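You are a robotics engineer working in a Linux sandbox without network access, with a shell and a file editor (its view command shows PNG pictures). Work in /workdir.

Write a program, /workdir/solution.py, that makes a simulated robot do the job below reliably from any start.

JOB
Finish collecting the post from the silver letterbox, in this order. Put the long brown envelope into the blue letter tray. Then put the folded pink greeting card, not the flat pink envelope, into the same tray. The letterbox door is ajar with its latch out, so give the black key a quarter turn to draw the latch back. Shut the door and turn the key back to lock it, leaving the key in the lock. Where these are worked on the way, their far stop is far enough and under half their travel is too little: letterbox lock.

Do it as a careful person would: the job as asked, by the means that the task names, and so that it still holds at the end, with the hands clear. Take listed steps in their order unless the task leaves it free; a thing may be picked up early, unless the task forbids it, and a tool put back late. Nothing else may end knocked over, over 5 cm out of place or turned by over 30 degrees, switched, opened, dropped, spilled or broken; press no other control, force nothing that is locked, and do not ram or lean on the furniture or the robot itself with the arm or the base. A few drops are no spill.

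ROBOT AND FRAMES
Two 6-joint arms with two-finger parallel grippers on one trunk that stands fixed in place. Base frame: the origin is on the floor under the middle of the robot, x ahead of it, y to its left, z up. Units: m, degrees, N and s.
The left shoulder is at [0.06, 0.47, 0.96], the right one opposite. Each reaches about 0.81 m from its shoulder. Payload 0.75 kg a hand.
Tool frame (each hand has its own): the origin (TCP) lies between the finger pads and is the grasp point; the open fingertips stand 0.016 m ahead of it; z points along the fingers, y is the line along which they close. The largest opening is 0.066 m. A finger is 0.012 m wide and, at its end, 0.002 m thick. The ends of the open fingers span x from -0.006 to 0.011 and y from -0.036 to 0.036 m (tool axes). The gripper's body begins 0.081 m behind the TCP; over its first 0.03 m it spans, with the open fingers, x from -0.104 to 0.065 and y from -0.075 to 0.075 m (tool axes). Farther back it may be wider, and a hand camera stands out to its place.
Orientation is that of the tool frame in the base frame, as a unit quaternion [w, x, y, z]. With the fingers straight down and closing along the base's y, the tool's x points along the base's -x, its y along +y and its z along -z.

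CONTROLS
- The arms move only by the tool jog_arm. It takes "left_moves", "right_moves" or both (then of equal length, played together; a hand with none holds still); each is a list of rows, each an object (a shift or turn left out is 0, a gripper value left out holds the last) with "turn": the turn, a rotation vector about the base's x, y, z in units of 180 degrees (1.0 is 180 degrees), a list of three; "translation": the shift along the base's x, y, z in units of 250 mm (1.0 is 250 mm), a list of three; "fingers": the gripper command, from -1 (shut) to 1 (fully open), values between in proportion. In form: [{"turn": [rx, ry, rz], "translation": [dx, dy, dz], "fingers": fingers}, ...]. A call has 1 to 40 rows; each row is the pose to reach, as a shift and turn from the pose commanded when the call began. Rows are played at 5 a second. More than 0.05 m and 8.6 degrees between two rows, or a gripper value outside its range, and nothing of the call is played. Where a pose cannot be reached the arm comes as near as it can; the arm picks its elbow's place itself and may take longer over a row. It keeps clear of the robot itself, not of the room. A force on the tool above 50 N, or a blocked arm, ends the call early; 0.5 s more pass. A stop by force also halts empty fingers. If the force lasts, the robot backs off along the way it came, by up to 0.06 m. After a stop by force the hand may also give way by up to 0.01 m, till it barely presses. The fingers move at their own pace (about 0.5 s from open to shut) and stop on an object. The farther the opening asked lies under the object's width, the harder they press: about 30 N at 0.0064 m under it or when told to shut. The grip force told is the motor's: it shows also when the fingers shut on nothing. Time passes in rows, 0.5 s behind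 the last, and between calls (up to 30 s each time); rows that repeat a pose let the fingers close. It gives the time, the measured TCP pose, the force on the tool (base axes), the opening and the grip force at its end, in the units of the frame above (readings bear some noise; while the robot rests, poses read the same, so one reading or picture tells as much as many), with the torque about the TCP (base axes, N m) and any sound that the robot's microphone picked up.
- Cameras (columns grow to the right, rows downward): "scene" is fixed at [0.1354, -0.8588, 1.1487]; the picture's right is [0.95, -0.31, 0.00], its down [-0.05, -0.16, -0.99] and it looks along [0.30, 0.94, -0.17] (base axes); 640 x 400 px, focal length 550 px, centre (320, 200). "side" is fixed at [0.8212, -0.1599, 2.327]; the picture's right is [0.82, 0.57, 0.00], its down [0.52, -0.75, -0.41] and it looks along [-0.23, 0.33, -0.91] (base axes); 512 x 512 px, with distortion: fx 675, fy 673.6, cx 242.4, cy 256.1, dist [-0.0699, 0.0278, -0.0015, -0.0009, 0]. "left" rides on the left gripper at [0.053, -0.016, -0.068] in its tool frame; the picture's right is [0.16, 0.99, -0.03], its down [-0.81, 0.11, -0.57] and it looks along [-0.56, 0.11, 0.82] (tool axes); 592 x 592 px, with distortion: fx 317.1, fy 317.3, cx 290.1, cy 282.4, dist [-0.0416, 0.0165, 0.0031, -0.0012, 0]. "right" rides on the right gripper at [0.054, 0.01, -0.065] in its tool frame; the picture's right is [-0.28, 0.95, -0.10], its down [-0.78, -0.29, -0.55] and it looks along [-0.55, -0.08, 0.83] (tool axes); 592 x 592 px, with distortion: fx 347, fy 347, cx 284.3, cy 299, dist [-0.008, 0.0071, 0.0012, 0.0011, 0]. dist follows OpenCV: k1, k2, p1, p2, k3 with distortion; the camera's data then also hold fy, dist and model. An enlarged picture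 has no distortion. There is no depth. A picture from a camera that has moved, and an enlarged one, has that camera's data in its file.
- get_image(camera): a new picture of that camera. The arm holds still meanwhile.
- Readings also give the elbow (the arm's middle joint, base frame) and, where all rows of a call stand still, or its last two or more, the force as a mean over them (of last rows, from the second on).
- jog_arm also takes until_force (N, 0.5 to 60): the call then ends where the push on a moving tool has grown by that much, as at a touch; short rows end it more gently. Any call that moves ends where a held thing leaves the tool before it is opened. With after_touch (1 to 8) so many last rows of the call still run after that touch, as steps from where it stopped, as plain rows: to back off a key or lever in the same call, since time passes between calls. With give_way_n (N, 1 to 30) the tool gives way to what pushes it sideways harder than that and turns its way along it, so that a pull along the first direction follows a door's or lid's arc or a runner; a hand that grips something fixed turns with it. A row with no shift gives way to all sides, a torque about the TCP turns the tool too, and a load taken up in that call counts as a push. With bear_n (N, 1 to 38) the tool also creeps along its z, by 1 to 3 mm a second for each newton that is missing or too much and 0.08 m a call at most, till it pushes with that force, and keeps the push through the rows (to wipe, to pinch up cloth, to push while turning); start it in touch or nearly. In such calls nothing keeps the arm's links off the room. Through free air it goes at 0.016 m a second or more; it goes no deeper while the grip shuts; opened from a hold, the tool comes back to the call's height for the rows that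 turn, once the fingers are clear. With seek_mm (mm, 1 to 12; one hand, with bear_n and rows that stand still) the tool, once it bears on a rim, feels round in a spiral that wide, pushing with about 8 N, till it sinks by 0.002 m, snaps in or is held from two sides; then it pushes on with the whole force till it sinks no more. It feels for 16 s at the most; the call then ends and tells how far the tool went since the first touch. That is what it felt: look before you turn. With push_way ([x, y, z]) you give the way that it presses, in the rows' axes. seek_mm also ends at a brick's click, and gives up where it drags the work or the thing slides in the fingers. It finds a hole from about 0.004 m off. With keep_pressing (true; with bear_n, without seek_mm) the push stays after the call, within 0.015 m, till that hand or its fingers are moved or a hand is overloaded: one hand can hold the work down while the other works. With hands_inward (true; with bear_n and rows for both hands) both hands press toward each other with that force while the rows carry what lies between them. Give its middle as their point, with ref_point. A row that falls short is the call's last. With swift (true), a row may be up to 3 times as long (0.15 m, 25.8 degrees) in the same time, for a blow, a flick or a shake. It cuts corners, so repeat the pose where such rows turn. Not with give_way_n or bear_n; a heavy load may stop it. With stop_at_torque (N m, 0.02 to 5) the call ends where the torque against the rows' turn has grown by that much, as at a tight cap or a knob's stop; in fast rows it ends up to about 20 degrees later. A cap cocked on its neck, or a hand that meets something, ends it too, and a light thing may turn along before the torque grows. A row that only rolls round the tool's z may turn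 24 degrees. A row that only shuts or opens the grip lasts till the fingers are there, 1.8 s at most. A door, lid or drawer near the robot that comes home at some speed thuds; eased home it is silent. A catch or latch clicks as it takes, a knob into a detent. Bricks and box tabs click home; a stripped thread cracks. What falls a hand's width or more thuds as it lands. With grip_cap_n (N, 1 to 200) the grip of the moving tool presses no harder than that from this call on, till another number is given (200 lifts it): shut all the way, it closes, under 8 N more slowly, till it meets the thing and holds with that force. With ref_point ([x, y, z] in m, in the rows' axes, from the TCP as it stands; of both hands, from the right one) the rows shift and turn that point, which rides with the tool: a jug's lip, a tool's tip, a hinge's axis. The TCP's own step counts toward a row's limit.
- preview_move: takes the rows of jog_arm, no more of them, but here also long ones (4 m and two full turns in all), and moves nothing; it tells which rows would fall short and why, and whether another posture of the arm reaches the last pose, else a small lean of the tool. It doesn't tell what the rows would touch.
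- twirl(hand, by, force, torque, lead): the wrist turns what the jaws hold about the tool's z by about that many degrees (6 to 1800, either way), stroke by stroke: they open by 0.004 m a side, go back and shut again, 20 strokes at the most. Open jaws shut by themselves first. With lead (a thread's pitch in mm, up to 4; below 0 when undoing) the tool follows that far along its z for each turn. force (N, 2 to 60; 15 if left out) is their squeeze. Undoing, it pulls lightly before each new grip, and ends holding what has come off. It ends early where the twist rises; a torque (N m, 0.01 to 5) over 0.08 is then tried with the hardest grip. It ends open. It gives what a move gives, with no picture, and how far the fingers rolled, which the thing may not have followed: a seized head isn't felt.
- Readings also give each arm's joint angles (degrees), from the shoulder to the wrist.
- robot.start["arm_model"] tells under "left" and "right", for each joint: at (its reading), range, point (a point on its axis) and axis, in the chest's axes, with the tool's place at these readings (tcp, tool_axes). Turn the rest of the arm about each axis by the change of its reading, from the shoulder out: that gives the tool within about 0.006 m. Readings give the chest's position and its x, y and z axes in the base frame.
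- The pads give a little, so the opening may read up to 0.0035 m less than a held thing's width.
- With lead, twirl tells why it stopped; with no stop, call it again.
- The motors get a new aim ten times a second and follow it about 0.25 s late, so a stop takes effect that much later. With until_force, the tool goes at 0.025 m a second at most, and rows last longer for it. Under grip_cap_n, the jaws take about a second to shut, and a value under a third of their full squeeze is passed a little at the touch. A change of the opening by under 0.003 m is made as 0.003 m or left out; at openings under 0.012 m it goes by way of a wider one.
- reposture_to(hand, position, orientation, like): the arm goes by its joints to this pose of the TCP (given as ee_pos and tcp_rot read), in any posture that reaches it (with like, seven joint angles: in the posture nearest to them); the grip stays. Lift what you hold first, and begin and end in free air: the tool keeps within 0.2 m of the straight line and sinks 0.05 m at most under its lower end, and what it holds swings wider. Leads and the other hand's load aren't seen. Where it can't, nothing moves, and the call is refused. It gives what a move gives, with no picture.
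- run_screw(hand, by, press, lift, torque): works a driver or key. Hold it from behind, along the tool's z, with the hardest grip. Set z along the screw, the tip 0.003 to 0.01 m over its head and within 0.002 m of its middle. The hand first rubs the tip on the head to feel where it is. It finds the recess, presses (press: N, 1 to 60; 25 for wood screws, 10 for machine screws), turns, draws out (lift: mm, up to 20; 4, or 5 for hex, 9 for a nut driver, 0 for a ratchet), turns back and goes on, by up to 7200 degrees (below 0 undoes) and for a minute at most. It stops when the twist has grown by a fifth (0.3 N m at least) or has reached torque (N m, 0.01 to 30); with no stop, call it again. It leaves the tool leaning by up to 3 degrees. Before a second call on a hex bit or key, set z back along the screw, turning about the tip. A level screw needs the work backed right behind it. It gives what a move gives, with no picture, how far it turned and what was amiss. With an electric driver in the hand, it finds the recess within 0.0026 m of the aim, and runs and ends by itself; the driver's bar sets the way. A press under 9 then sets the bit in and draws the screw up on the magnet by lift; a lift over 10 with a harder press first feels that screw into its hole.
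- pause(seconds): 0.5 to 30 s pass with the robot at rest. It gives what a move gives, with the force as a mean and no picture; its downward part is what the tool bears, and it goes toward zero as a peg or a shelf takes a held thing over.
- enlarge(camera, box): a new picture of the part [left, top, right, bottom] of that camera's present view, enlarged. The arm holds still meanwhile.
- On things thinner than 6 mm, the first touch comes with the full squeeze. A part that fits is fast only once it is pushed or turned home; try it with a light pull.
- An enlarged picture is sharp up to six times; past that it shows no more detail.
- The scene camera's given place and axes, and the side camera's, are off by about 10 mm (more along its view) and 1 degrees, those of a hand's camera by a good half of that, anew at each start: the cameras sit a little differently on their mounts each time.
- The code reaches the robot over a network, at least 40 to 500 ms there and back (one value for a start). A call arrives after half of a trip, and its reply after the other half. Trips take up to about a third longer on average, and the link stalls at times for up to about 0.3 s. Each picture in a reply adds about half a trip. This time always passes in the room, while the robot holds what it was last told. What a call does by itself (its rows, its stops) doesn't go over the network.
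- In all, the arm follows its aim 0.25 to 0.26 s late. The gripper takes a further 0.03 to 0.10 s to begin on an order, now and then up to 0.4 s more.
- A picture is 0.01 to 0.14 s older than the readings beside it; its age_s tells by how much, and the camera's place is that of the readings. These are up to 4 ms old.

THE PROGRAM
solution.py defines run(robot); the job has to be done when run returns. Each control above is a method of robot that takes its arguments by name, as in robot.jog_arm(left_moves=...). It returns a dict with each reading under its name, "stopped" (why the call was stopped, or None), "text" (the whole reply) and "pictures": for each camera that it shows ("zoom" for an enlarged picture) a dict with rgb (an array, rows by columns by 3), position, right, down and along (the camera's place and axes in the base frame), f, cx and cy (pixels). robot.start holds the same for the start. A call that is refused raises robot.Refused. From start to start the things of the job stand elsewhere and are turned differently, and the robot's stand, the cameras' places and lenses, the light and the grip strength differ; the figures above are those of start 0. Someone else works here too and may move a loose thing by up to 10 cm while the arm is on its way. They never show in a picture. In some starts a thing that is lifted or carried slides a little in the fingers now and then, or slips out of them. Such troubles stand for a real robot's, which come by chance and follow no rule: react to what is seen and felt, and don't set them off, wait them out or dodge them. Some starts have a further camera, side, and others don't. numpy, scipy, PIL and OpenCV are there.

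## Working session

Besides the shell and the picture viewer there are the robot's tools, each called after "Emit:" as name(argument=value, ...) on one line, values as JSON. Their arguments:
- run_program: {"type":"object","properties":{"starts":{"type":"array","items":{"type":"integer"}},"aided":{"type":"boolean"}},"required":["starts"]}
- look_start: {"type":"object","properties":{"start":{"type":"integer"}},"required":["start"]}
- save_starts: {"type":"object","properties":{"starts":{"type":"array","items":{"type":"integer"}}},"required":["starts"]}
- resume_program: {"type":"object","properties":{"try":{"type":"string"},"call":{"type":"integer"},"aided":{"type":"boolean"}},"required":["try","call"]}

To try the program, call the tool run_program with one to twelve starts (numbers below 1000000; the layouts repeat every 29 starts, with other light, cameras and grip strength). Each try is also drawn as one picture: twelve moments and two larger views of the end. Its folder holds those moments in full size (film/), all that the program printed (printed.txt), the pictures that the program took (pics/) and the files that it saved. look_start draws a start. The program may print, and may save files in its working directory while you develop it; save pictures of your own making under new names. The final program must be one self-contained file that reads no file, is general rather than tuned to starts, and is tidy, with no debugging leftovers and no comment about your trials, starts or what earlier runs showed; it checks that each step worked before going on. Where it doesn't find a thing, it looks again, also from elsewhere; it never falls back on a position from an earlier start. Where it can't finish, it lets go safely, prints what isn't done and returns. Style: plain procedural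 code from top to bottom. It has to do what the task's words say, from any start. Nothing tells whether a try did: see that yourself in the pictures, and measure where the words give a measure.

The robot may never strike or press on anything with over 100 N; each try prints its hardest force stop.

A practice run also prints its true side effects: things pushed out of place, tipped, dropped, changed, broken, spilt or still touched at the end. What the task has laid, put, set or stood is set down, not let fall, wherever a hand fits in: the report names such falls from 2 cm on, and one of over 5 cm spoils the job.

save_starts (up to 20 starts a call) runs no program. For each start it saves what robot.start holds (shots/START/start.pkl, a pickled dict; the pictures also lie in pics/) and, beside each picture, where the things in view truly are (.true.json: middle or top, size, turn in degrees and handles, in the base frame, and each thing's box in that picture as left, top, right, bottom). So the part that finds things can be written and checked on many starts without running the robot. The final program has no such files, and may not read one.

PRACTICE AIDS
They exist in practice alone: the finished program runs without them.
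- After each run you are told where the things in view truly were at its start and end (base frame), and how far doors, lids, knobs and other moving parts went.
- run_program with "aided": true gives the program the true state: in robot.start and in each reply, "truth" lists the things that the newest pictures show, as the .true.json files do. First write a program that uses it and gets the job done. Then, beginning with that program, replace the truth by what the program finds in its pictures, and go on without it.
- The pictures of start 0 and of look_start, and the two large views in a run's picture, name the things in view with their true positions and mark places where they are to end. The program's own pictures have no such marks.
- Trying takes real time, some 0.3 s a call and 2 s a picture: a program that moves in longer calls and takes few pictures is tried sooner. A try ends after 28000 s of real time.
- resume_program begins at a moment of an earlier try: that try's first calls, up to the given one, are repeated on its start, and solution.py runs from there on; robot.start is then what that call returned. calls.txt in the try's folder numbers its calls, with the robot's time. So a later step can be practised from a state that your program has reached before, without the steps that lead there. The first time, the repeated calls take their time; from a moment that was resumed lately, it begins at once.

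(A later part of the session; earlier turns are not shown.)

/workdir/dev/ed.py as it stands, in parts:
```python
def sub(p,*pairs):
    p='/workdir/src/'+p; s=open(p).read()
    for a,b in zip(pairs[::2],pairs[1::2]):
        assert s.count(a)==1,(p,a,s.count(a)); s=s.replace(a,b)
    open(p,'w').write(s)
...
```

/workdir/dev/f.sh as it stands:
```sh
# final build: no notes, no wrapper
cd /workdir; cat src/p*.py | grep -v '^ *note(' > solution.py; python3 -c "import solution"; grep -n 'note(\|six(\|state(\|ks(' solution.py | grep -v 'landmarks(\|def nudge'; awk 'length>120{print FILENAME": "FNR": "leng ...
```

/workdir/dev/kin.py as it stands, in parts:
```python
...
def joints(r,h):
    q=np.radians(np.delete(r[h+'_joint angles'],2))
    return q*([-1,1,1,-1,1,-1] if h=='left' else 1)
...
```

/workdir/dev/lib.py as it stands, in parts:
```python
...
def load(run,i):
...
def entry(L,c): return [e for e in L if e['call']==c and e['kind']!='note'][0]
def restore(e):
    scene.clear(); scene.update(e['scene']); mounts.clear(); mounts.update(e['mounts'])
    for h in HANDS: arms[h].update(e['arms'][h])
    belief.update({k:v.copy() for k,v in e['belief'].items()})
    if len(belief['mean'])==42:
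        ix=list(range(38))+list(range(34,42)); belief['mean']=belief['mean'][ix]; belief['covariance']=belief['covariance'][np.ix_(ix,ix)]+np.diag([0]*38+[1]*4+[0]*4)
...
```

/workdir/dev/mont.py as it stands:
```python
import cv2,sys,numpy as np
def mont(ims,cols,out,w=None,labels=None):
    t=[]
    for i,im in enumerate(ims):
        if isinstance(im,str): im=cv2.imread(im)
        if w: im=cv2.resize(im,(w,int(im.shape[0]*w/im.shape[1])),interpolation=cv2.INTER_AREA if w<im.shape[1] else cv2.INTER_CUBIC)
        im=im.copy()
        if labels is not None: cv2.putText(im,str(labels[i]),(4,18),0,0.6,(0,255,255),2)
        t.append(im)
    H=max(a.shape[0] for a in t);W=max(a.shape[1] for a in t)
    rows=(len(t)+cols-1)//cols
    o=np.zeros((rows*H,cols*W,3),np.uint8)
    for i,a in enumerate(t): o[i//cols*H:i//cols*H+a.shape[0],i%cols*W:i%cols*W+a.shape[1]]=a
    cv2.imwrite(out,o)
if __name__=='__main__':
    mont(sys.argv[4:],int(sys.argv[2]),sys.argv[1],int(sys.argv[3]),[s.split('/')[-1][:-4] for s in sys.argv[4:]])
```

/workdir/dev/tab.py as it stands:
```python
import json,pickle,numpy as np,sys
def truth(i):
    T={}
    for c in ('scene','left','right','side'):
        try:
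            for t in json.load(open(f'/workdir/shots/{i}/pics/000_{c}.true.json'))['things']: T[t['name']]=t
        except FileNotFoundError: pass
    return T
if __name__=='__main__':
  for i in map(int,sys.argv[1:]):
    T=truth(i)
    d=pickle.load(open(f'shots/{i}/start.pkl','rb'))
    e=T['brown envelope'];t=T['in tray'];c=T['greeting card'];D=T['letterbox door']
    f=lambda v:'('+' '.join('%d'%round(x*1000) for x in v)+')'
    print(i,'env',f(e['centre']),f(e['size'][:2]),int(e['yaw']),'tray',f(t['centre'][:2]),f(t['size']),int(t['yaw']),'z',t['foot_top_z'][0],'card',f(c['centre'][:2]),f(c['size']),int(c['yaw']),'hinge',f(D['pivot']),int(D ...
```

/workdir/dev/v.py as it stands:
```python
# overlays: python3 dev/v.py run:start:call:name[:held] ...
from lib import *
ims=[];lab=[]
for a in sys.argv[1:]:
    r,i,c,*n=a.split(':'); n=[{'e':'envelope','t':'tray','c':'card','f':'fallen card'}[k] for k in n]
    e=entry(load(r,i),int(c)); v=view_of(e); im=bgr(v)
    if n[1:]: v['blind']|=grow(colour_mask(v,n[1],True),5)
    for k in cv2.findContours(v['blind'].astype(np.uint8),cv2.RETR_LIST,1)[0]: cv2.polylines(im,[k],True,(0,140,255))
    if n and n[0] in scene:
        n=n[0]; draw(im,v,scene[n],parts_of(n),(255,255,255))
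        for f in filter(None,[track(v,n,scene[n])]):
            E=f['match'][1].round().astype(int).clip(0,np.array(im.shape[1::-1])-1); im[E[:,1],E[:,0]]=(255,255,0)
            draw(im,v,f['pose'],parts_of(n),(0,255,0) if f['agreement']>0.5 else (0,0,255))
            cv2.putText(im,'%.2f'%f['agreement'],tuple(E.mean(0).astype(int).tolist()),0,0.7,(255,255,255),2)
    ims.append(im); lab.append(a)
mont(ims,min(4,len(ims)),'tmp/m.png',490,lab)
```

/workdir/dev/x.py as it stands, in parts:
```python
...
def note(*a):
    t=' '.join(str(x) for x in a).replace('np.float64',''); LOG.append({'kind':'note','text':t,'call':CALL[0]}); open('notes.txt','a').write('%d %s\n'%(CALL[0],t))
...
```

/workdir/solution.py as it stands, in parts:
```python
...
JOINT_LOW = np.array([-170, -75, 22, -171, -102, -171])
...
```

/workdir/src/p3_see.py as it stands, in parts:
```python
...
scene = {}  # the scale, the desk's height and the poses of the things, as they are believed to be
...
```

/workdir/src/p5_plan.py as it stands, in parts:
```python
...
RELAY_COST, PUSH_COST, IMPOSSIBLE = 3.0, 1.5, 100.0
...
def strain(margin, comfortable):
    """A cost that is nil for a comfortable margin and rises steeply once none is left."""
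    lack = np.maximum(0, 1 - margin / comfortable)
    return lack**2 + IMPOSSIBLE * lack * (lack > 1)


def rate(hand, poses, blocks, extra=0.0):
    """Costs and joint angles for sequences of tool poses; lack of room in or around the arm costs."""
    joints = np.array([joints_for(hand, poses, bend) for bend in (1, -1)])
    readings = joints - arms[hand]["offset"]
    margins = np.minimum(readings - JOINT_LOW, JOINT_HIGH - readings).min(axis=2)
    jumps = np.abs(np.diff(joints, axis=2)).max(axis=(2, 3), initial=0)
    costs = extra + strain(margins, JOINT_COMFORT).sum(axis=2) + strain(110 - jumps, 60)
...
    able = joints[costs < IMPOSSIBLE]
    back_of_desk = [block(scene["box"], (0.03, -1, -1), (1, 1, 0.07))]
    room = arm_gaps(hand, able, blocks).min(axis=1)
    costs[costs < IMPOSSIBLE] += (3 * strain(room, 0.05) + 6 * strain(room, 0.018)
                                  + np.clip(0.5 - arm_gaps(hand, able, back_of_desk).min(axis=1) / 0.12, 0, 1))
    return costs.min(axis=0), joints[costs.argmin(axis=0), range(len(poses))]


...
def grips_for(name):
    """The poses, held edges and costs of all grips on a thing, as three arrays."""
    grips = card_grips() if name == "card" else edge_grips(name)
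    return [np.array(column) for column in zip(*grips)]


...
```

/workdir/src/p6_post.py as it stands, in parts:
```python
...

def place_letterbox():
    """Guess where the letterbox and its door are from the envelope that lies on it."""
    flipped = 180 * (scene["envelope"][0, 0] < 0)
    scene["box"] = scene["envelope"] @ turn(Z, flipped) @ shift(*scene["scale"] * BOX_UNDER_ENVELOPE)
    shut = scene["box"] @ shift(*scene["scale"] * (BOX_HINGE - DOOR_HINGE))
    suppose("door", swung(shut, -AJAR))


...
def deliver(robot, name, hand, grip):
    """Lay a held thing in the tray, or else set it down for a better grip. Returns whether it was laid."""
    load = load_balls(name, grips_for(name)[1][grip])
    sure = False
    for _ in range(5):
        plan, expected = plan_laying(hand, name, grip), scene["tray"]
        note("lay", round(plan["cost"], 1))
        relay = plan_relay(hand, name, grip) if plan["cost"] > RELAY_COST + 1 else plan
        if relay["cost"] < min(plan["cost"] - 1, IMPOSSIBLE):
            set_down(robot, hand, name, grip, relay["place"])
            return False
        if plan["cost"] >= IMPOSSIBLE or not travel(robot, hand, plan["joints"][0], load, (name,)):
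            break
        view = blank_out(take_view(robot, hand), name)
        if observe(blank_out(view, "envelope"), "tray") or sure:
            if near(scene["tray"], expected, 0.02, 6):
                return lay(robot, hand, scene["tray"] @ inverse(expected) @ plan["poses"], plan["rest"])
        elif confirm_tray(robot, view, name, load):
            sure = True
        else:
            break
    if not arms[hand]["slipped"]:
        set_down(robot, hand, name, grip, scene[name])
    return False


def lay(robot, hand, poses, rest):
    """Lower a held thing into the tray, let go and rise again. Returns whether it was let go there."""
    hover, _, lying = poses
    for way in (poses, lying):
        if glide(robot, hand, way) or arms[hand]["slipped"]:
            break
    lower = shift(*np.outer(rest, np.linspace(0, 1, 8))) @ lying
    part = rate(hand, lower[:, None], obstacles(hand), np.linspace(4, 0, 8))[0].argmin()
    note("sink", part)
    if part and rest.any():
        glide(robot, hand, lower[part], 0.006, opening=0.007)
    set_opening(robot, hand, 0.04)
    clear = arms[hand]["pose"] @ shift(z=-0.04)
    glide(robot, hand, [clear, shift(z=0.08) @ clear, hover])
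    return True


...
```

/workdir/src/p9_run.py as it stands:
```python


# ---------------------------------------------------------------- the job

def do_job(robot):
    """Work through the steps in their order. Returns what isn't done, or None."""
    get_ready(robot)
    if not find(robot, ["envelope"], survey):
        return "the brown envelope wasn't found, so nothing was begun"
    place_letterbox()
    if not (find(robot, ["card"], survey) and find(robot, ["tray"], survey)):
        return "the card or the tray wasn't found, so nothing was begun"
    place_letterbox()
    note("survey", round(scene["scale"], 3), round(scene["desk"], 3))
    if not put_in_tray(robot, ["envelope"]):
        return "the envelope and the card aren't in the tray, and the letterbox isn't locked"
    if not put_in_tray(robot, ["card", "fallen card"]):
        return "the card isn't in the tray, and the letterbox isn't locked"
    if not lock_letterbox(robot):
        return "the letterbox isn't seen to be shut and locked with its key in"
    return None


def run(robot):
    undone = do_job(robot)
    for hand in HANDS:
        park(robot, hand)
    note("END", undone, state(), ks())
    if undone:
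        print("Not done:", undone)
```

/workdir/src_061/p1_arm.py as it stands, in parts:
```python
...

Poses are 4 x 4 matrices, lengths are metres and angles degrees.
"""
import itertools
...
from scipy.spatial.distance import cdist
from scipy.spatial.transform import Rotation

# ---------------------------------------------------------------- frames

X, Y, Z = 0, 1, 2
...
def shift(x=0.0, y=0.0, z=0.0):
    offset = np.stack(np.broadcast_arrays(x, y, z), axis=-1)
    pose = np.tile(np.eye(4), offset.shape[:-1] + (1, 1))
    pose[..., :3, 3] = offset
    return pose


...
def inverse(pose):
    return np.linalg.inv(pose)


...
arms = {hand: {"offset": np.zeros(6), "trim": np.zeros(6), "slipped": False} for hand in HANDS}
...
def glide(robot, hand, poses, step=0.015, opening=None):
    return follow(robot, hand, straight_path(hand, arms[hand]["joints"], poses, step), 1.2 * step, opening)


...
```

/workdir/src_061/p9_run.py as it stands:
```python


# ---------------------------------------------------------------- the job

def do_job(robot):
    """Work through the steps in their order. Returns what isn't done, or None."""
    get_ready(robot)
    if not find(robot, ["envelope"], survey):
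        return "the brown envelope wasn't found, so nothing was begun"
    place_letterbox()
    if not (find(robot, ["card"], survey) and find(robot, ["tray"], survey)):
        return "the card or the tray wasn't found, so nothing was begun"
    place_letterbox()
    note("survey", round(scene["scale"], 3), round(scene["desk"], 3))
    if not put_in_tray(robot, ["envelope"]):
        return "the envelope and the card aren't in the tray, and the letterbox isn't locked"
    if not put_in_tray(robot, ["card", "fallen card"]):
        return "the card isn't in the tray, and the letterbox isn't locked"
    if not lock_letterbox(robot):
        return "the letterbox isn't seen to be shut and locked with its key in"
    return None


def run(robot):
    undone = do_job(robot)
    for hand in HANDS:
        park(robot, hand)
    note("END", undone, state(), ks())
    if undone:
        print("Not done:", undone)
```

```bash
cd /workdir && python3 - <<'E'
import sys; sys.path.insert(0,'dev')
from ed import *
if 'beyond reach' not in open('src/p5_plan.py').read():
    sub('p5_plan.py','''    costs += strain(np.abs(joints[..., 4]).min(axis=2) - 8, 22)
''','''    costs += strain(np.abs(joints[..., 4]).min(axis=2) - 8, 22)  # a straight wrist can't be steered
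    costs += IMPOSSIBLE * (joints[..., 2].min(axis=2) < JOINT_LOW[2])  # beyond reach, whatever the offset
''')
E
grep -n 'beyond reach' src/*.py; grep -E ' pick| lay|END' runs/059_start5041/notes.txt; sh dev/f.sh; python3 - <<'E'
# unused names, blank-line layout
import ast,re
src=open('/workdir/solution.py').read(); T=ast.parse(src)
loads={n.id for n in ast.walk(T) if isinstance(n,ast.Name) and isinstance(n.ctx,ast.Load)}
for n in T.body:
    names=[n.name] if isinstance(n,ast.FunctionDef) else [x.id for t in getattr(n,'targets',[]) for x in ast.walk(t) if isinstance(x,ast.Name)]
    for x in names:
        if x not in loads: print('unused global',x)
    if isinstance(n,ast.FunctionDef):
        st={x.id for x in ast.walk(n) if isinstance(x,ast.Name) and isinstance(x.ctx,ast.Store)}|{a.arg for a in n.args.args}
        ld={x.id for x in ast.walk(n) if isinstance(x,ast.Name) and isinstance(x.ctx,ast.Load)}
        if st-ld-{'_'}: print(n.name,'unused',st-ld-{'_'})
L=src.split('\n')
for i,l in enumerate(L):
    if l.startswith(('def ','# ---')):
        k=0
        while L[i-1-k]=='': k+=1
        if k!=2: print(i+1,k,l[:90])
E
```

```text
src/p5_plan.py:81:    costs += IMPOSSIBLE * (joints[..., 2].min(axis=2) < JOINT_LOW[2])  # beyond reach, whatever the offset
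12 pick envelope left 21 0.9
21 lay 0.7
30 pick card right 7 3.2
41 lay 261.1
52 pick card left 13 0.2
63 lay 0.2
69 lay 0.2
128 END None L0.0 D0.0 -2,0 t2
1759 solution.py
unused global run
13 1 # ---------------------------------------------------------------- frames
296 1 # ---------------------------------------------------------------- shapes
424 1 # ---------------------------------------------------------------- what is believed
493 1 def make_view(picture, camera):
664 1 def print_template():
752 3 # ---------------------------------------------------------------- envelope, tray and card
1035 1 def edge_grips(name):
1361 1 def shows_at_pads(view, name, tool):
1736 1 def do_job(robot):
```

```bash
cd /workdir && python3 - <<'E'
import sys; sys.path.insert(0,'dev')
from ed import *
if 'The hands survey' not in open('src/p1_arm.py').read():
    sub('p1_arm.py','''Poses are 4 x 4 matrices, lengths are metres and angles degrees.
''','''The hands survey the desk first. Envelope, card and tray are found by colour and outline, the door by
its printed picture; every sighting also calibrates the cameras and the arms' joint readings. Grips
are chosen by the room that they leave in the joints and around the arm. Each step is checked in a
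picture, and tried again if need be, before the next begins.

Poses are 4 x 4 matrices, lengths are metres and angles degrees.
''','''import Rotation

# ---''','''import Rotation


# ---''')
    sub('p6_post.py','''                return lay(robot, hand, scene["tray"] @ inverse(expected) @ plan["poses"], plan["rest"])
''','''                lay(robot, hand, scene["tray"] @ inverse(expected) @ plan["poses"], plan["rest"])
                return True
''','''    """Lower a held thing into the tray, let go and rise again. Returns whether it was let go there."""
    hover, _, lying = poses
    for way in (poses, lying):
        if glide(robot, hand, way) or arms[hand]["slipped"]:
            break
''','''    """Lower a held thing into the tray, let go and rise again.

    Loose fingers guide its edge down the rest of its way, as far as there is room for the hand.
    """
    hover, _, lying = poses
    if not (glide(robot, hand, poses) or arms[hand]["slipped"]):
        glide(robot, hand, lying)
''','''shift(z=0.08) @ clear, hover])
    return True
''','''shift(z=0.08) @ clear, hover])
''')
    sub('p9_run.py','''    place_letterbox()
    note(''','''    place_letterbox()  # anew, as card and tray have sharpened the scale
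    note(''')
import glob
for f in sorted(glob.glob('src/p*.py')):
    s=open(f).read().strip('\n')+'\n'
    open(f,'w').write(s if 'p1_' in f else '\n\n'+s)
E
sh dev/f.sh; sh dev/b.sh
```

```text
1768 solution.py
```

Emit:
run_program(starts=[6012,6013,6014,6015,6016,6017,6018,6019,6020,6021,6022,6023])

```text
start 6012: the program ran to its end; ended at 255 s after 105 calls; force stops 0; side effects: none; picture: runs/064_start6012/film.png
truly, at the start (base frame, m): brown envelope middle [0.626, 0.031, 0.943], turned -90.0 degrees; in tray middle [0.419, 0.306, 0.701], turned -82.0 degrees; greeting card middle [0.412, -0.146, 0.74], turned -32.0 degrees; letterbox lock middle [0.521, -0.048, 0.804], turned to 0.0 degrees (shut 0.0, open 90.0); letterbox door middle [0.542, 0.011, 0.799], turned to 25.0 degrees (shut 0.0, open 112.0); black key middle [0.511, -0.035, 0.803], turned -25.0 degrees; letterbox middle [0.617, 0.004, 0.806], turned -90.0 degrees
truly, at the end (base frame, m): brown envelope middle [0.429, 0.306, 0.675], turned 8.0 degrees; in tray middle [0.419, 0.306, 0.701], turned -82.0 degrees; greeting card middle [0.407, 0.346, 0.701], turned -60.0 degrees; letterbox lock middle [0.589, -0.056, 0.804], turned to 0.1 degrees (shut 0.0, open 90.0); letterbox door middle [0.58, 0.006, 0.799], turned to 0.2 degrees (shut 0.0, open 112.0)
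truly, parts that move: letterbox lock turns from 0 (shut) to 90 (open) degrees: 0 at the start, 0 to 90 on the way, 0.1 at the end; letterbox door turns from 0 (shut) to 112 (open) degrees: 25 at the start, -0 to 25 on the way, 0.2 at the end

start 6013: the program ran to its end; ended at 252 s after 104 calls; force stops 0; side effects: none; picture: runs/064_start6013/film.png
truly, at the start (base frame, m): brown envelope middle [0.483, 0.452, 0.94], turned -50.0 degrees; in tray middle [0.161, 0.649, 0.7], turned 159.0 degrees; greeting card middle [0.267, 0.201, 0.738], turned -93.0 degrees; letterbox lock middle [0.454, 0.326, 0.802], turned to 0.0 degrees (shut 0.0, open 90.0); letterbox door middle [0.431, 0.384, 0.797], turned to 25.0 degrees (shut 0.0, open 112.0); black key middle [0.438, 0.329, 0.801], turned 15.0 degrees; letterbox middle [0.493, 0.426, 0.805], turned -50.0 degrees
truly, at the end (base frame, m): brown envelope middle [0.141, 0.608, 0.674], turned -112.0 degrees; in tray middle [0.161, 0.649, 0.7], turned 159.0 degrees; greeting card middle [0.154, 0.611, 0.7], turned 165.0 degrees; letterbox lock middle [0.51, 0.357, 0.802], turned to 0.3 degrees (shut 0.0, open 90.0); letterbox door middle [0.463, 0.397, 0.797], turned to 0.0 degrees (shut 0.0, open 112.0)
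truly, parts that move: letterbox lock turns from 0 (shut) to 90 (open) degrees: 0 at the start, 0 to 90 on the way, 0.3 at the end; letterbox door turns from 0 (shut) to 112 (open) degrees: 25 at the start, -0 to 25 on the way, 0 at the end

start 6014: the program ran to its end; ended at 273 s after 102 calls; force stops 0; side effects: none; picture: runs/064_start6014/film.png
truly, at the start (base frame, m): brown envelope middle [0.451, 0.504, 0.971], turned -46.0 degrees; in tray middle [0.126, 0.671, 0.722], turned 59.0 degrees; greeting card middle [0.302, 0.224, 0.762], turned -99.0 degrees; letterbox lock middle [0.429, 0.371, 0.828], turned to 0.0 degrees (shut 0.0, open 90.0); letterbox door middle [0.402, 0.429, 0.823], turned to 25.0 degrees (shut 0.0, open 112.0); black key middle [0.413, 0.373, 0.828], turned 19.0 degrees; letterbox middle [0.463, 0.478, 0.831], turned -46.0 degrees
truly, at the end (base frame, m): brown envelope middle [0.161, 0.686, 0.695], turned -32.0 degrees; in tray middle [0.126, 0.671, 0.722], turned 59.0 degrees; greeting card middle [0.127, 0.666, 0.723], turned 63.0 degrees; letterbox lock middle [0.488, 0.41, 0.828], turned to 0.0 degrees (shut 0.0, open 90.0); letterbox door middle [0.435, 0.447, 0.823], turned to -0.0 degrees (shut 0.0, open 112.0); letterbox middle [0.463, 0.479, 0.831], turned -41.0 degrees; black key middle [0.473, 0.403, 0.828], turned 49.0 degrees
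truly, parts that move: letterbox lock turns from 0 (shut) to 90 (open) degrees: 0 at the start, 0 to 89.1 on the way, 0 at the end; letterbox door turns from 0 (shut) to 112 (open) degrees: 25 at the start, -0 to 25 on the way, -0 at the end

start 6015: the program ran to its end; ended at 363 s after 144 calls; force stops 0; side effects: none; picture: runs/064_start6015/film.png
truly, at the start (base frame, m): brown envelope middle [0.62, 0.007, 0.933], turned -96.0 degrees; in tray middle [0.55, 0.315, 0.693], turned -94.0 degrees; greeting card middle [0.499, -0.248, 0.732], turned 95.0 degrees; letterbox lock middle [0.509, -0.059, 0.795], turned to 0.0 degrees (shut 0.0, open 90.0); letterbox door middle [0.535, -0.003, 0.79], turned to 25.0 degrees (shut 0.0, open 112.0); black key middle [0.5, -0.045, 0.795], turned -31.0 degrees
truly, at the end (base frame, m): brown envelope middle [0.597, 0.324, 0.667], turned -5.0 degrees; in tray middle [0.55, 0.315, 0.693], turned -94.0 degrees; greeting card middle [0.554, 0.296, 0.694], turned 69.0 degrees; letterbox lock middle [0.582, -0.075, 0.795], turned to 0.1 degrees (shut 0.0, open 90.0); letterbox door middle [0.575, -0.014, 0.79], turned to 0.1 degrees (shut 0.0, open 112.0)
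truly, parts that move: letterbox lock turns from 0 (shut) to 90 (open) degrees: 0 at the start, 0 to 90 on the way, 0.1 at the end; letterbox door turns from 0 (shut) to 112 (open) degrees: 25 at the start, -0 to 25 on the way, 0.1 at the end; cabinet door turns from 0 (shut) to 115 (open) degrees: 0 at the start, 0 to 0 on the way, 0 at the end; letter scale tare button slides from 0 (shut) to 2 (open) mm: -0 at the start, -0 to -0 on the way, -0 at the end

start 6016: the program ran to its end; ended at 297 s after 128 calls; force stops 0; side effects: none; picture: runs/064_start6016/film.png
truly, at the start (base frame, m): brown envelope middle [0.636, 0.046, 0.986], turned -89.0 degrees; in tray middle [0.453, 0.402, 0.732], turned 167.0 degrees; greeting card middle [0.251, -0.246, 0.773], turned -144.0 degrees; letterbox lock middle [0.527, -0.038, 0.84], turned to 0.0 degrees (shut 0.0, open 90.0); letterbox door middle [0.548, 0.024, 0.835], turned to 25.0 degrees (shut 0.0, open 112.0); black key middle [0.516, -0.025, 0.839], turned -24.0 degrees; letterbox middle [0.627, 0.018, 0.843], turned -89.0 degrees
truly, at the end (base frame, m): brown envelope middle [0.439, 0.374, 0.705], turned -103.0 degrees; in tray middle [0.454, 0.4, 0.732], turned 167.0 degrees; greeting card middle [0.403, 0.382, 0.733], turned -33.0 degrees; letterbox lock middle [0.6, -0.045, 0.84], turned to 0.0 degrees (shut 0.0, open 90.0); letterbox door middle [0.588, 0.02, 0.835], turned to 0.0 degrees (shut 0.0, open 112.0)
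truly, parts that move: letterbox lock turns from 0 (shut) to 90 (open) degrees: 0 at the start, 0 to 90 on the way, 0 at the end; letterbox door turns from 0 (shut) to 112 (open) degrees: 25 at the start, -0 to 25 on the way, 0 at the end

start 6017: the program ran to its end; ended at 261 s after 119 calls; force stops 0; side effects: brown envelope was let fall 3 cm into its place; picture: runs/064_start6017/film.png
truly, at the start (base frame, m): brown envelope middle [0.622, 0.107, 0.967], turned -85.0 degrees; in tray middle [0.454, 0.379, 0.716], turned -21.0 degrees; greeting card middle [0.312, -0.049, 0.756], turned -119.0 degrees; letterbox lock middle [0.521, 0.016, 0.822], turned to 0.0 degrees (shut 0.0, open 90.0); letterbox door middle [0.537, 0.079, 0.817], turned to 25.0 degrees (shut 0.0, open 112.0); black key middle [0.51, 0.028, 0.822], turned -20.0 degrees; letterbox middle [0.615, 0.078, 0.825], turned -85.0 degrees
truly, at the end (base frame, m): brown envelope middle [0.473, 0.415, 0.689], turned 68.0 degrees; in tray middle [0.454, 0.379, 0.716], turned -21.0 degrees; greeting card middle [0.456, 0.397, 0.716], turned -11.0 degrees; letterbox lock middle [0.597, 0.014, 0.822], turned to 0.1 degrees (shut 0.0, open 90.0); letterbox door middle [0.58, 0.077, 0.817], turned to 0.1 degrees (shut 0.0, open 112.0)
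truly, parts that move: letterbox lock turns from 0 (shut) to 90 (open) degrees: 0 at the start, 0 to 90 on the way, 0.1 at the end; letterbox door turns from 0 (shut) to 112 (open) degrees: 25 at the start, -0 to 25 on the way, 0.1 at the end; cabinet door turns from 0 (shut) to 115 (open) degrees: 0 at the start, 0 to 0 on the way, 0 at the end

start 6018: the program ran to its end; ended at 312 s after 136 calls; force stops 0; side effects: none; picture: runs/064_start6018/film.png
truly, at the start (base frame, m): brown envelope middle [0.622, -0.025, 0.935], turned -94.0 degrees; in tray middle [0.609, 0.284, 0.692], turned 17.0 degrees; greeting card middle [0.394, -0.35, 0.731], turned -87.0 degrees; letterbox lock middle [0.512, -0.096, 0.795], turned to 0.0 degrees (shut 0.0, open 90.0); letterbox door middle [0.536, -0.038, 0.79], turned to 25.0 degrees (shut 0.0, open 112.0); black key middle [0.502, -0.082, 0.795], turned -29.0 degrees; letterbox middle [0.611, -0.051, 0.798], turned -94.0 degrees
truly, at the end (base frame, m): brown envelope middle [0.614, 0.258, 0.666], turned -73.0 degrees; in tray middle [0.609, 0.284, 0.692], turned 17.0 degrees; greeting card middle [0.636, 0.254, 0.692], turned -144.0 degrees; letterbox lock middle [0.58, -0.117, 0.795], turned to 0.0 degrees (shut 0.0, open 90.0); letterbox door middle [0.577, -0.054, 0.79], turned to 0.2 degrees (shut 0.0, open 112.0)
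truly, parts that move: letterbox lock turns from 0 (shut) to 90 (open) degrees: 0 at the start, 0 to 90 on the way, 0 at the end; letterbox door turns from 0 (shut) to 112 (open) degrees: 25 at the start, -0 to 25 on the way, 0.2 at the end; letter scale tare button slides from 0 (shut) to 2 (open) mm: -0 at the start, -0 to -0 on the way, -0 at the end

start 6019: the program ran to its end; ended at 354 s after 119 calls; force stops 0; side effects: none; picture: runs/064_start6019/film.png
truly, at the start (base frame, m): brown envelope middle [0.462, 0.457, 0.961], turned -47.0 degrees; in tray middle [0.18, 0.657, 0.712], turned -161.0 degrees; greeting card middle [0.444, 0.121, 0.751], turned -46.0 degrees; letterbox lock middle [0.438, 0.324, 0.817], turned to 0.0 degrees (shut 0.0, open 90.0); letterbox door middle [0.412, 0.383, 0.812], turned to 25.0 degrees (shut 0.0, open 112.0); black key middle [0.421, 0.327, 0.817], turned 18.0 degrees; letterbox middle [0.474, 0.43, 0.82], turned -47.0 degrees
truly, at the end (base frame, m): brown envelope middle [0.218, 0.634, 0.685], turned -61.0 degrees; in tray middle [0.18, 0.657, 0.712], turned -161.0 degrees; greeting card middle [0.206, 0.657, 0.712], turned -140.0 degrees; letterbox lock middle [0.498, 0.358, 0.817], turned to 0.1 degrees (shut 0.0, open 90.0); letterbox door middle [0.446, 0.396, 0.812], turned to 0.2 degrees (shut 0.0, open 112.0)
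truly, parts that move: letterbox lock turns from 0 (shut) to 90 (open) degrees: 0 at the start, 0 to 90 on the way, 0.1 at the end; letterbox door turns from 0 (shut) to 112 (open) degrees: 25 at the start, -0 to 25 on the way, 0.2 at the end

start 6020: the program ran to its end; ended at 224 s after 98 calls; force stops 0; side effects: none; picture: runs/064_start6020/film.png
truly, at the start (base frame, m): brown envelope middle [0.65, 0.167, 1.058], turned -85.0 degrees; in tray middle [0.621, 0.439, 0.784], turned -103.0 degrees; greeting card middle [0.349, -0.098, 0.829], turned -117.0 degrees; letterbox lock middle [0.541, 0.066, 0.9], turned to 0.0 degrees (shut 0.0, open 90.0); letterbox door middle [0.558, 0.135, 0.895], turned to 25.0 degrees (shut 0.0, open 112.0); black key middle [0.528, 0.079, 0.9], turned -20.0 degrees; letterbox middle [0.643, 0.134, 0.904], turned -85.0 degrees
truly, at the end (base frame, m): brown envelope middle [0.682, 0.463, 0.755], turned -12.0 degrees; in tray middle [0.621, 0.439, 0.784], turned -103.0 degrees; greeting card middle [0.64, 0.421, 0.785], turned 67.0 degrees; letterbox lock middle [0.619, 0.06, 0.9], turned to 0.0 degrees (shut 0.0, open 90.0); letterbox door middle [0.601, 0.128, 0.895], turned to 0.0 degrees (shut 0.0, open 112.0)
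truly, parts that move: letterbox lock turns from 0 (shut) to 90 (open) degrees: 0 at the start, 0 to 90 on the way, 0 at the end; letterbox door turns from 0 (shut) to 112 (open) degrees: 25 at the start, -0 to 25 on the way, 0 at the end

start 6021: the program ran to its end; ended at 208 s after 99 calls; force stops 0; side effects: none; picture: runs/064_start6021/film.png
truly, at the start (base frame, m): brown envelope middle [0.653, 0.058, 1.048], turned -95.0 degrees; in tray middle [0.438, 0.385, 0.778], turned 84.0 degrees; greeting card middle [0.348, -0.135, 0.821], turned 101.0 degrees; letterbox lock middle [0.528, -0.021, 0.892], turned to 0.0 degrees (shut 0.0, open 90.0); letterbox door middle [0.557, 0.043, 0.887], turned to 25.0 degrees (shut 0.0, open 112.0); black key middle [0.518, -0.005, 0.892], turned -30.0 degrees
truly, at the end (base frame, m): brown envelope middle [0.472, 0.381, 0.748], turned -7.0 degrees; in tray middle [0.438, 0.385, 0.778], turned 84.0 degrees; greeting card middle [0.463, 0.41, 0.778], turned 164.0 degrees; letterbox lock middle [0.6, -0.043, 0.892], turned to 0.0 degrees (shut 0.0, open 90.0); letterbox door middle [0.597, 0.027, 0.887], turned to 0.2 degrees (shut 0.0, open 112.0)
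truly, parts that move: letterbox lock turns from 0 (shut) to 90 (open) degrees: 0 at the start, 0 to 90 on the way, 0 at the end; letterbox door turns from 0 (shut) to 112 (open) degrees: 25 at the start, -0 to 25 on the way, 0.2 at the end

start 6022: the program ran to its end; ended at 250 s after 106 calls; force stops 0; side effects: none; picture: runs/064_start6022/film.png
truly, at the start (base frame, m): brown envelope middle [0.631, 0.071, 0.963], turned -86.0 degrees; in tray middle [0.523, 0.375, 0.713], turned -86.0 degrees; greeting card middle [0.408, -0.135, 0.753], turned 83.0 degrees; letterbox lock middle [0.529, -0.018, 0.819], turned to 0.0 degrees (shut 0.0, open 90.0); letterbox door middle [0.545, 0.044, 0.814], turned to 25.0 degrees (shut 0.0, open 112.0); black key middle [0.517, -0.006, 0.819], turned -21.0 degrees; letterbox middle [0.623, 0.043, 0.822], turned -86.0 degrees
truly, at the end (base frame, m): brown envelope middle [0.57, 0.376, 0.686], turned 7.0 degrees; in tray middle [0.523, 0.375, 0.713], turned -86.0 degrees; greeting card middle [0.538, 0.349, 0.713], turned -174.0 degrees; letterbox lock middle [0.602, -0.024, 0.819], turned to 0.0 degrees (shut 0.0, open 90.0); letterbox door middle [0.587, 0.039, 0.814], turned to 0.2 degrees (shut 0.0, open 112.0)
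truly, parts that move: letterbox lock turns from 0 (shut) to 90 (open) degrees: 0 at the start, 0 to 90 on the way, 0 at the end; letterbox door turns from 0 (shut) to 112 (open) degrees: 25 at the start, -0 to 25 on the way, 0.2 at the end; cabinet door turns from 0 (shut) to 115 (open) degrees: 0 at the start, 0 to 0 on the way, 0 at the end

start 6023: the program ran to its end; ended at 283 s after 105 calls; force stops 0; side effects: none; picture: runs/064_start6023/film.png
truly, at the start (base frame, m): brown envelope middle [0.455, 0.5, 0.986], turned -43.0 degrees; in tray middle [0.181, 0.651, 0.732], turned -55.0 degrees; greeting card middle [0.426, 0.215, 0.773], turned -37.0 degrees; letterbox lock middle [0.44, 0.363, 0.84], turned to 0.0 degrees (shut 0.0, open 90.0); letterbox door middle [0.41, 0.421, 0.835], turned to 25.0 degrees (shut 0.0, open 112.0); black key middle [0.423, 0.365, 0.84], turned 22.0 degrees; letterbox middle [0.469, 0.473, 0.843], turned -43.0 degrees
truly, at the end (base frame, m): brown envelope middle [0.168, 0.642, 0.705], turned -131.0 degrees; in tray middle [0.181, 0.651, 0.732], turned -55.0 degrees; greeting card middle [0.147, 0.636, 0.733], turned -49.0 degrees; letterbox lock middle [0.494, 0.405, 0.84], turned to 0.1 degrees (shut 0.0, open 90.0); letterbox door middle [0.441, 0.444, 0.835], turned to 0.2 degrees (shut 0.0, open 112.0); letterbox middle [0.47, 0.476, 0.843], turned -42.0 degrees; black key middle [0.478, 0.398, 0.84], turned 51.0 degrees
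truly, parts that move: letterbox lock turns from 0 (shut) to 90 (open) degrees: 0 at the start, 0 to 90 on the way, 0.1 at the end; letterbox door turns from 0 (shut) to 112 (open) degrees: 25 at the start, -0 to 25 on the way, 0.2 at the end
```

```bash
cd /workdir; python3 dev/g.py 064 | sed 's/LNone DNone//'; cat dev/a35.py; cat > dev/a62.py <<'E'
# envelope release geometry from the program's own beliefs
from lib import *
for run in sys.argv[1:]:
  for d in sorted(glob.glob(f'/workdir/runs/{run}_start*')):
    i=int(d.split('start')[-1]); L=load(run,i)
    n=[e for e in L if e['kind']=='note' and e['text'].startswith('sink')]
    if not n: continue
    c=n[0]['call']; g=int([e for e in L if e['kind']=='note' and e['text'].startswith('pick') and e['call']<c][-1]['text'].split()[-2]); o=[]
    for k in range(3):
        e=entry(L,c+k); restore(e); h=[x[:-6] for x in e['args'] if x.endswith('_moves')]
        if not h: continue
        E=inverse(scene['tray'])@arms[h[0]]['pose']@grips_for('envelope')[1][g]
        o.append('z%3.0f p%2.0f w%4.1f'%(1000*E[2,3],-np.degrees(np.arcsin(E[2,0])),1000*arms[h[0]]['opening']))
    print(i,'%2d'%(i%29),'yaw%4d'%((g//2%17)*15-120),n[0]['text'],' | '.join(o[:2]))
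E
python3 dev/a62.py 063 064; python3 dev/a62.py 062 | grep 5058
```

```text
6012/9  12El 30Cl 43chi71 45chi78 47chi69 52chi40 60K 74P 87K  
6013/10  18El 40Cl 60P 72K 89K  
6014/11  14El 32Cl 58P 70K 87K  
6015/12  12El 24chi163 28chi104 34Cr 56Cl 93K 105A 109P 126K  
6016/13  12El 35Cr 58Cl 89K 111K  
6017/14  12El 30Cl 57K 77Kddddddd 105K  
6018/15  12El 30Cr 53Cl 75P 90K 117K  
6019/16  14El 30chi117 39chi76 41chi96 41Cl 55chi87 57chi111 68P 82K 101K  
6020/17  12El 31Cl 57K 79K  
6021/18  12El 30Cl 59K 80K  
6022/19  12El 24chi28 30Cl 61K 75P 89K  
6023/20  14El 32Cl 52P 66K 87K  
# envelope/card around release
from lib import *
import os,re
np.set_printoptions(precision=0)
for d in sorted(glob.glob('/workdir/runs/0*_start*')):
    run,i=re.findall(r'(\d+)_start(\d+)',d)[0]
    if run not in sys.argv[1:] or not os.path.exists(d+'/log.pkl'): continue
    L=[e for e in load(run,int(i)) if e['kind']!='note']
    done=0
    for k in range(1,len(L)-2):
        a,c=L[k-1],L[k]
        if a['kind']==c['kind']=='jog_arm':
            h=list(c['args'])[0].split('_')[0]
            if a['reply'][h+'_grip_width']<0.002 and c['reply'][h+'_grip_width']>0.003 and 'envelope' in a['scene']:
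                o=''
                for e in L[k-1:k+2]:
                    if e['kind']!='jog_arm': break
                    restore(e); take_readings(e['reply']); T=e['all']; desk=T['in tray']['centre'][2]-T['in tray']['size'][2]/2
                    t=T['brown envelope']; pad=apply(arms[h]['pose'],PADS)
                    o+=' | w%.0f pad %.0f p%.0f c%.0f %s'%(1000*arms[h]['opening'],(pad[2]-desk)*1000,np.degrees(-np.arcsin(arms[h]['pose'][2,2])),(t['centre'][2]-desk)*1000,(np.array(t.get('foot_top_z',[desk]))-desk)*1000)
                print(run,i,'desk err %.0f'%((scene['desk']-desk)*1000),o)
6000 26 yaw  30 sink 3 z263 p40 w 0.0 | z 67 p53 w 0.0
6001 27 yaw   0 sink 4 z265 p41 w 0.0 | z 68 p53 w 0.0
6002 28 yaw -30 sink 3 z276 p40 w 0.0 | z 88 p70 w 0.0
6003  0 yaw  15 sink 3 z264 p40 w 0.0 | z 81 p70 w 0.0
6004  1 yaw  45 sink 1 z274 p40 w 0.0 | z 85 p69 w 0.0
6005  2 yaw   0 sink 7 z318 p60 w 0.0 | z 69 p53 w 0.0
6006  3 yaw  15 sink 3 z278 p40 w 0.0 | z 86 p70 w 0.0
6007  4 yaw  15 sink 2 z263 p40 w 0.0 | z 82 p70 w 0.0
6008  5 yaw  15 sink 7 z264 p40 w 0.0 | z 70 p53 w 0.0
6009  6 yaw  30 sink 3 z266 p40 w 0.0 | z 81 p70 w 0.0
6010  7 yaw  15 sink 4 z257 p40 w 0.0 | z 67 p53 w 0.0
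6011  8 yaw  15 sink 3 z259 p40 w 0.0 | z 79 p70 w 0.0
6012  9 yaw  15 sink 4 z258 p40 w 0.0 | z 68 p53 w 0.0
6013 10 yaw  15 sink 4 z308 p61 w 0.0 | z 68 p53 w 0.0
6014 11 yaw  15 sink 3 z263 p40 w 0.0 | z 81 p70 w 0.0
6015 12 yaw  15 sink 4 z261 p40 w 0.0 | z 68 p53 w 0.0
6016 13 yaw  15 sink 3 z273 p40 w 0.0 | z 71 p53 w 0.0
6017 14 yaw  15 sink 5 z266 p40 w 0.0 | z 70 p53 w 0.0
6018 15 yaw  15 sink 2 z258 p40 w 0.0 | z 79 p70 w 0.0
6019 16 yaw  15 sink 4 z268 p41 w 0.0 | z 69 p54 w 0.0
6020 17 yaw  30 sink 7 z271 p40 w 0.0 | z 74 p53 w 0.0
6021 18 yaw  30 sink 3 z275 p40 w 0.0 | z 85 p70 w 0.0
6022 19 yaw  15 sink 3 z275 p40 w 0.0 | z 70 p53 w 0.0
6023 20 yaw  15 sink 3 z319 p60 w 0.0 | z 83 p70 w 0.0
5058 12 yaw  15 sink 4 z260 p40 w 0.0 | z 67 p53 w 0.0
```

```bash
cd /workdir && for s in 6012 6015 6019; do echo == $s; awk '$1>=12 && $1<62' runs/064_start$s/notes.txt | grep -A1 -E "tray|group ..'t|survey" | grep -E "tray|chi|group ..'t|survey" | tr -d "()'" | cut -c1-110 | tr '\n' ';'; echo; done; python3 dev/v.py 064:6012:43:t:c 064:6012:45:t:c 064:6012:52:t 064:6015:24:t:e 064:6015:26:t:e 064:6019:30:t:e 064:6019:39:t 064:6019:57:t:c
```

```text
== 6012
12 group [t, le, 0.94, t, si, 0.91, t, le, 0.88, t, le, 0.82, t, sc, 0.77, t, ri, 0.71];12 chi3;12 survey 0.963 0.673;24 track tray 0.82, 0.4, [3, 3, 4, 0, 0, 0];24 chi3;30 track tray 0.98, 0.98, [-2, -2, 4, 0, 0, 0];30 chi5;30 in tray 0.2 1.0;43 track tray 0.71, 0.53, [-22, 10, -28, 0, 0, 0];43 chi71;43 look tray 0.53, [-22, 10, -28, 0, 0, 0];45 track tray 0.9, 0.88, [14, -32, -21, -1, -1, 4];45 chi78;45 look tray 0.89, [14, -32, -19, -1, -1, 4];45 chi16;47 track tray 0.67, 0.48, [-21, 40, -15, 0, 0, -4];47 chi69;47 look tray 0.48, [-21, 40, -15, 0, 0, -4];52 track tray 0.78, 0.78, [-10, 25, 9, 0, 0, -4];52 chi40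;52 look tray 0.79, [-11, 25, 8, 1, 0, -4];52 chi4;52 in tray 0.13 1.0;
== 6015
12 group [t, le, 0.84, t, si, 0.82, t, sc, 0.78, t, le, 0.78, t, le, 0.78, t, ri, 0.61];12 chi2;12 survey 0.955 0.669;24 track tray 0.68, 0.37, [-37, -11, -36, -1, 1, -1];24 chi163;24 look tray 0.38, [-40, -11, -35, 0, 0, -1];26 track tray 0.92, 0.92, [2, 4, -1, 0, 0, 0];26 chi2;28 track tray 0.62, 0.34, [-29, -12, -28, 0, 1, -2];28 chi104;28 look tray 0.35, [-30, -12, -28, 0, 0, -1];34 track tray 0.98, 0.98, [-1, 2, 3, 1, 0, 0];34 chi4;34 in tray 0.18 1.0;
== 6019
12 group [t, le, 0.75, t, le, 0.72];14 group [t, le, 0.88, t, le, 0.75, t, le, 0.72];14 chi4;14 survey 0.993 0.685;27 track tray 0.57, 0.35, [3, -1, -10, 0, 0, -1];27 look tray 0.35, [3, -1, -10, 0, 0, -1];30 track tray 0.99, 0.9, [13, 16, 6, 0, 0, 6];30 chi117;30 look tray 0.9, [13, 16, 6, 0, 0, 6];30 chi5;33 track tray 0.53, 0.31, [25, -28, -23, -1, 0, -7];33 look tray 0.39, [8, -26, -23, 1, 1, 173];39 track tray 0.79, 0.7, [-21, -14, 3, 0, 0, -6];39 chi76;39 look tray 0.71, [-21, -14, 2, 0, 0, -6];39 in tray 0.26 0.6;41 track tray 0.79, 0.69, [-20, -19, -2, 0, 1, -7];41 chi96;41 look tray 0.71, [-21, -19, -2, 0, 1, -7];41 in tray 0.24 0.85;55 track tray 0.83, 0.61, [-17, -14, 2, 0, 0, -6];55 chi87;55 look tray 0.61, [-17, -14, 2, 0, 0, -6];57 track tray 0.79, 0.72, [-23, -21, -4, 0, 1, -7];57 chi111;57 look tray 0.73, [-23, -21, -4, 0, 1, -7];57 chi3;59 track tray 0.77, 0.71, [0, 4, -5, 0, 1, 0];59 chi3;61 track tray 0.83, 0.6, [4, 5, 5, 0, 0, 0];61 chi5;
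```

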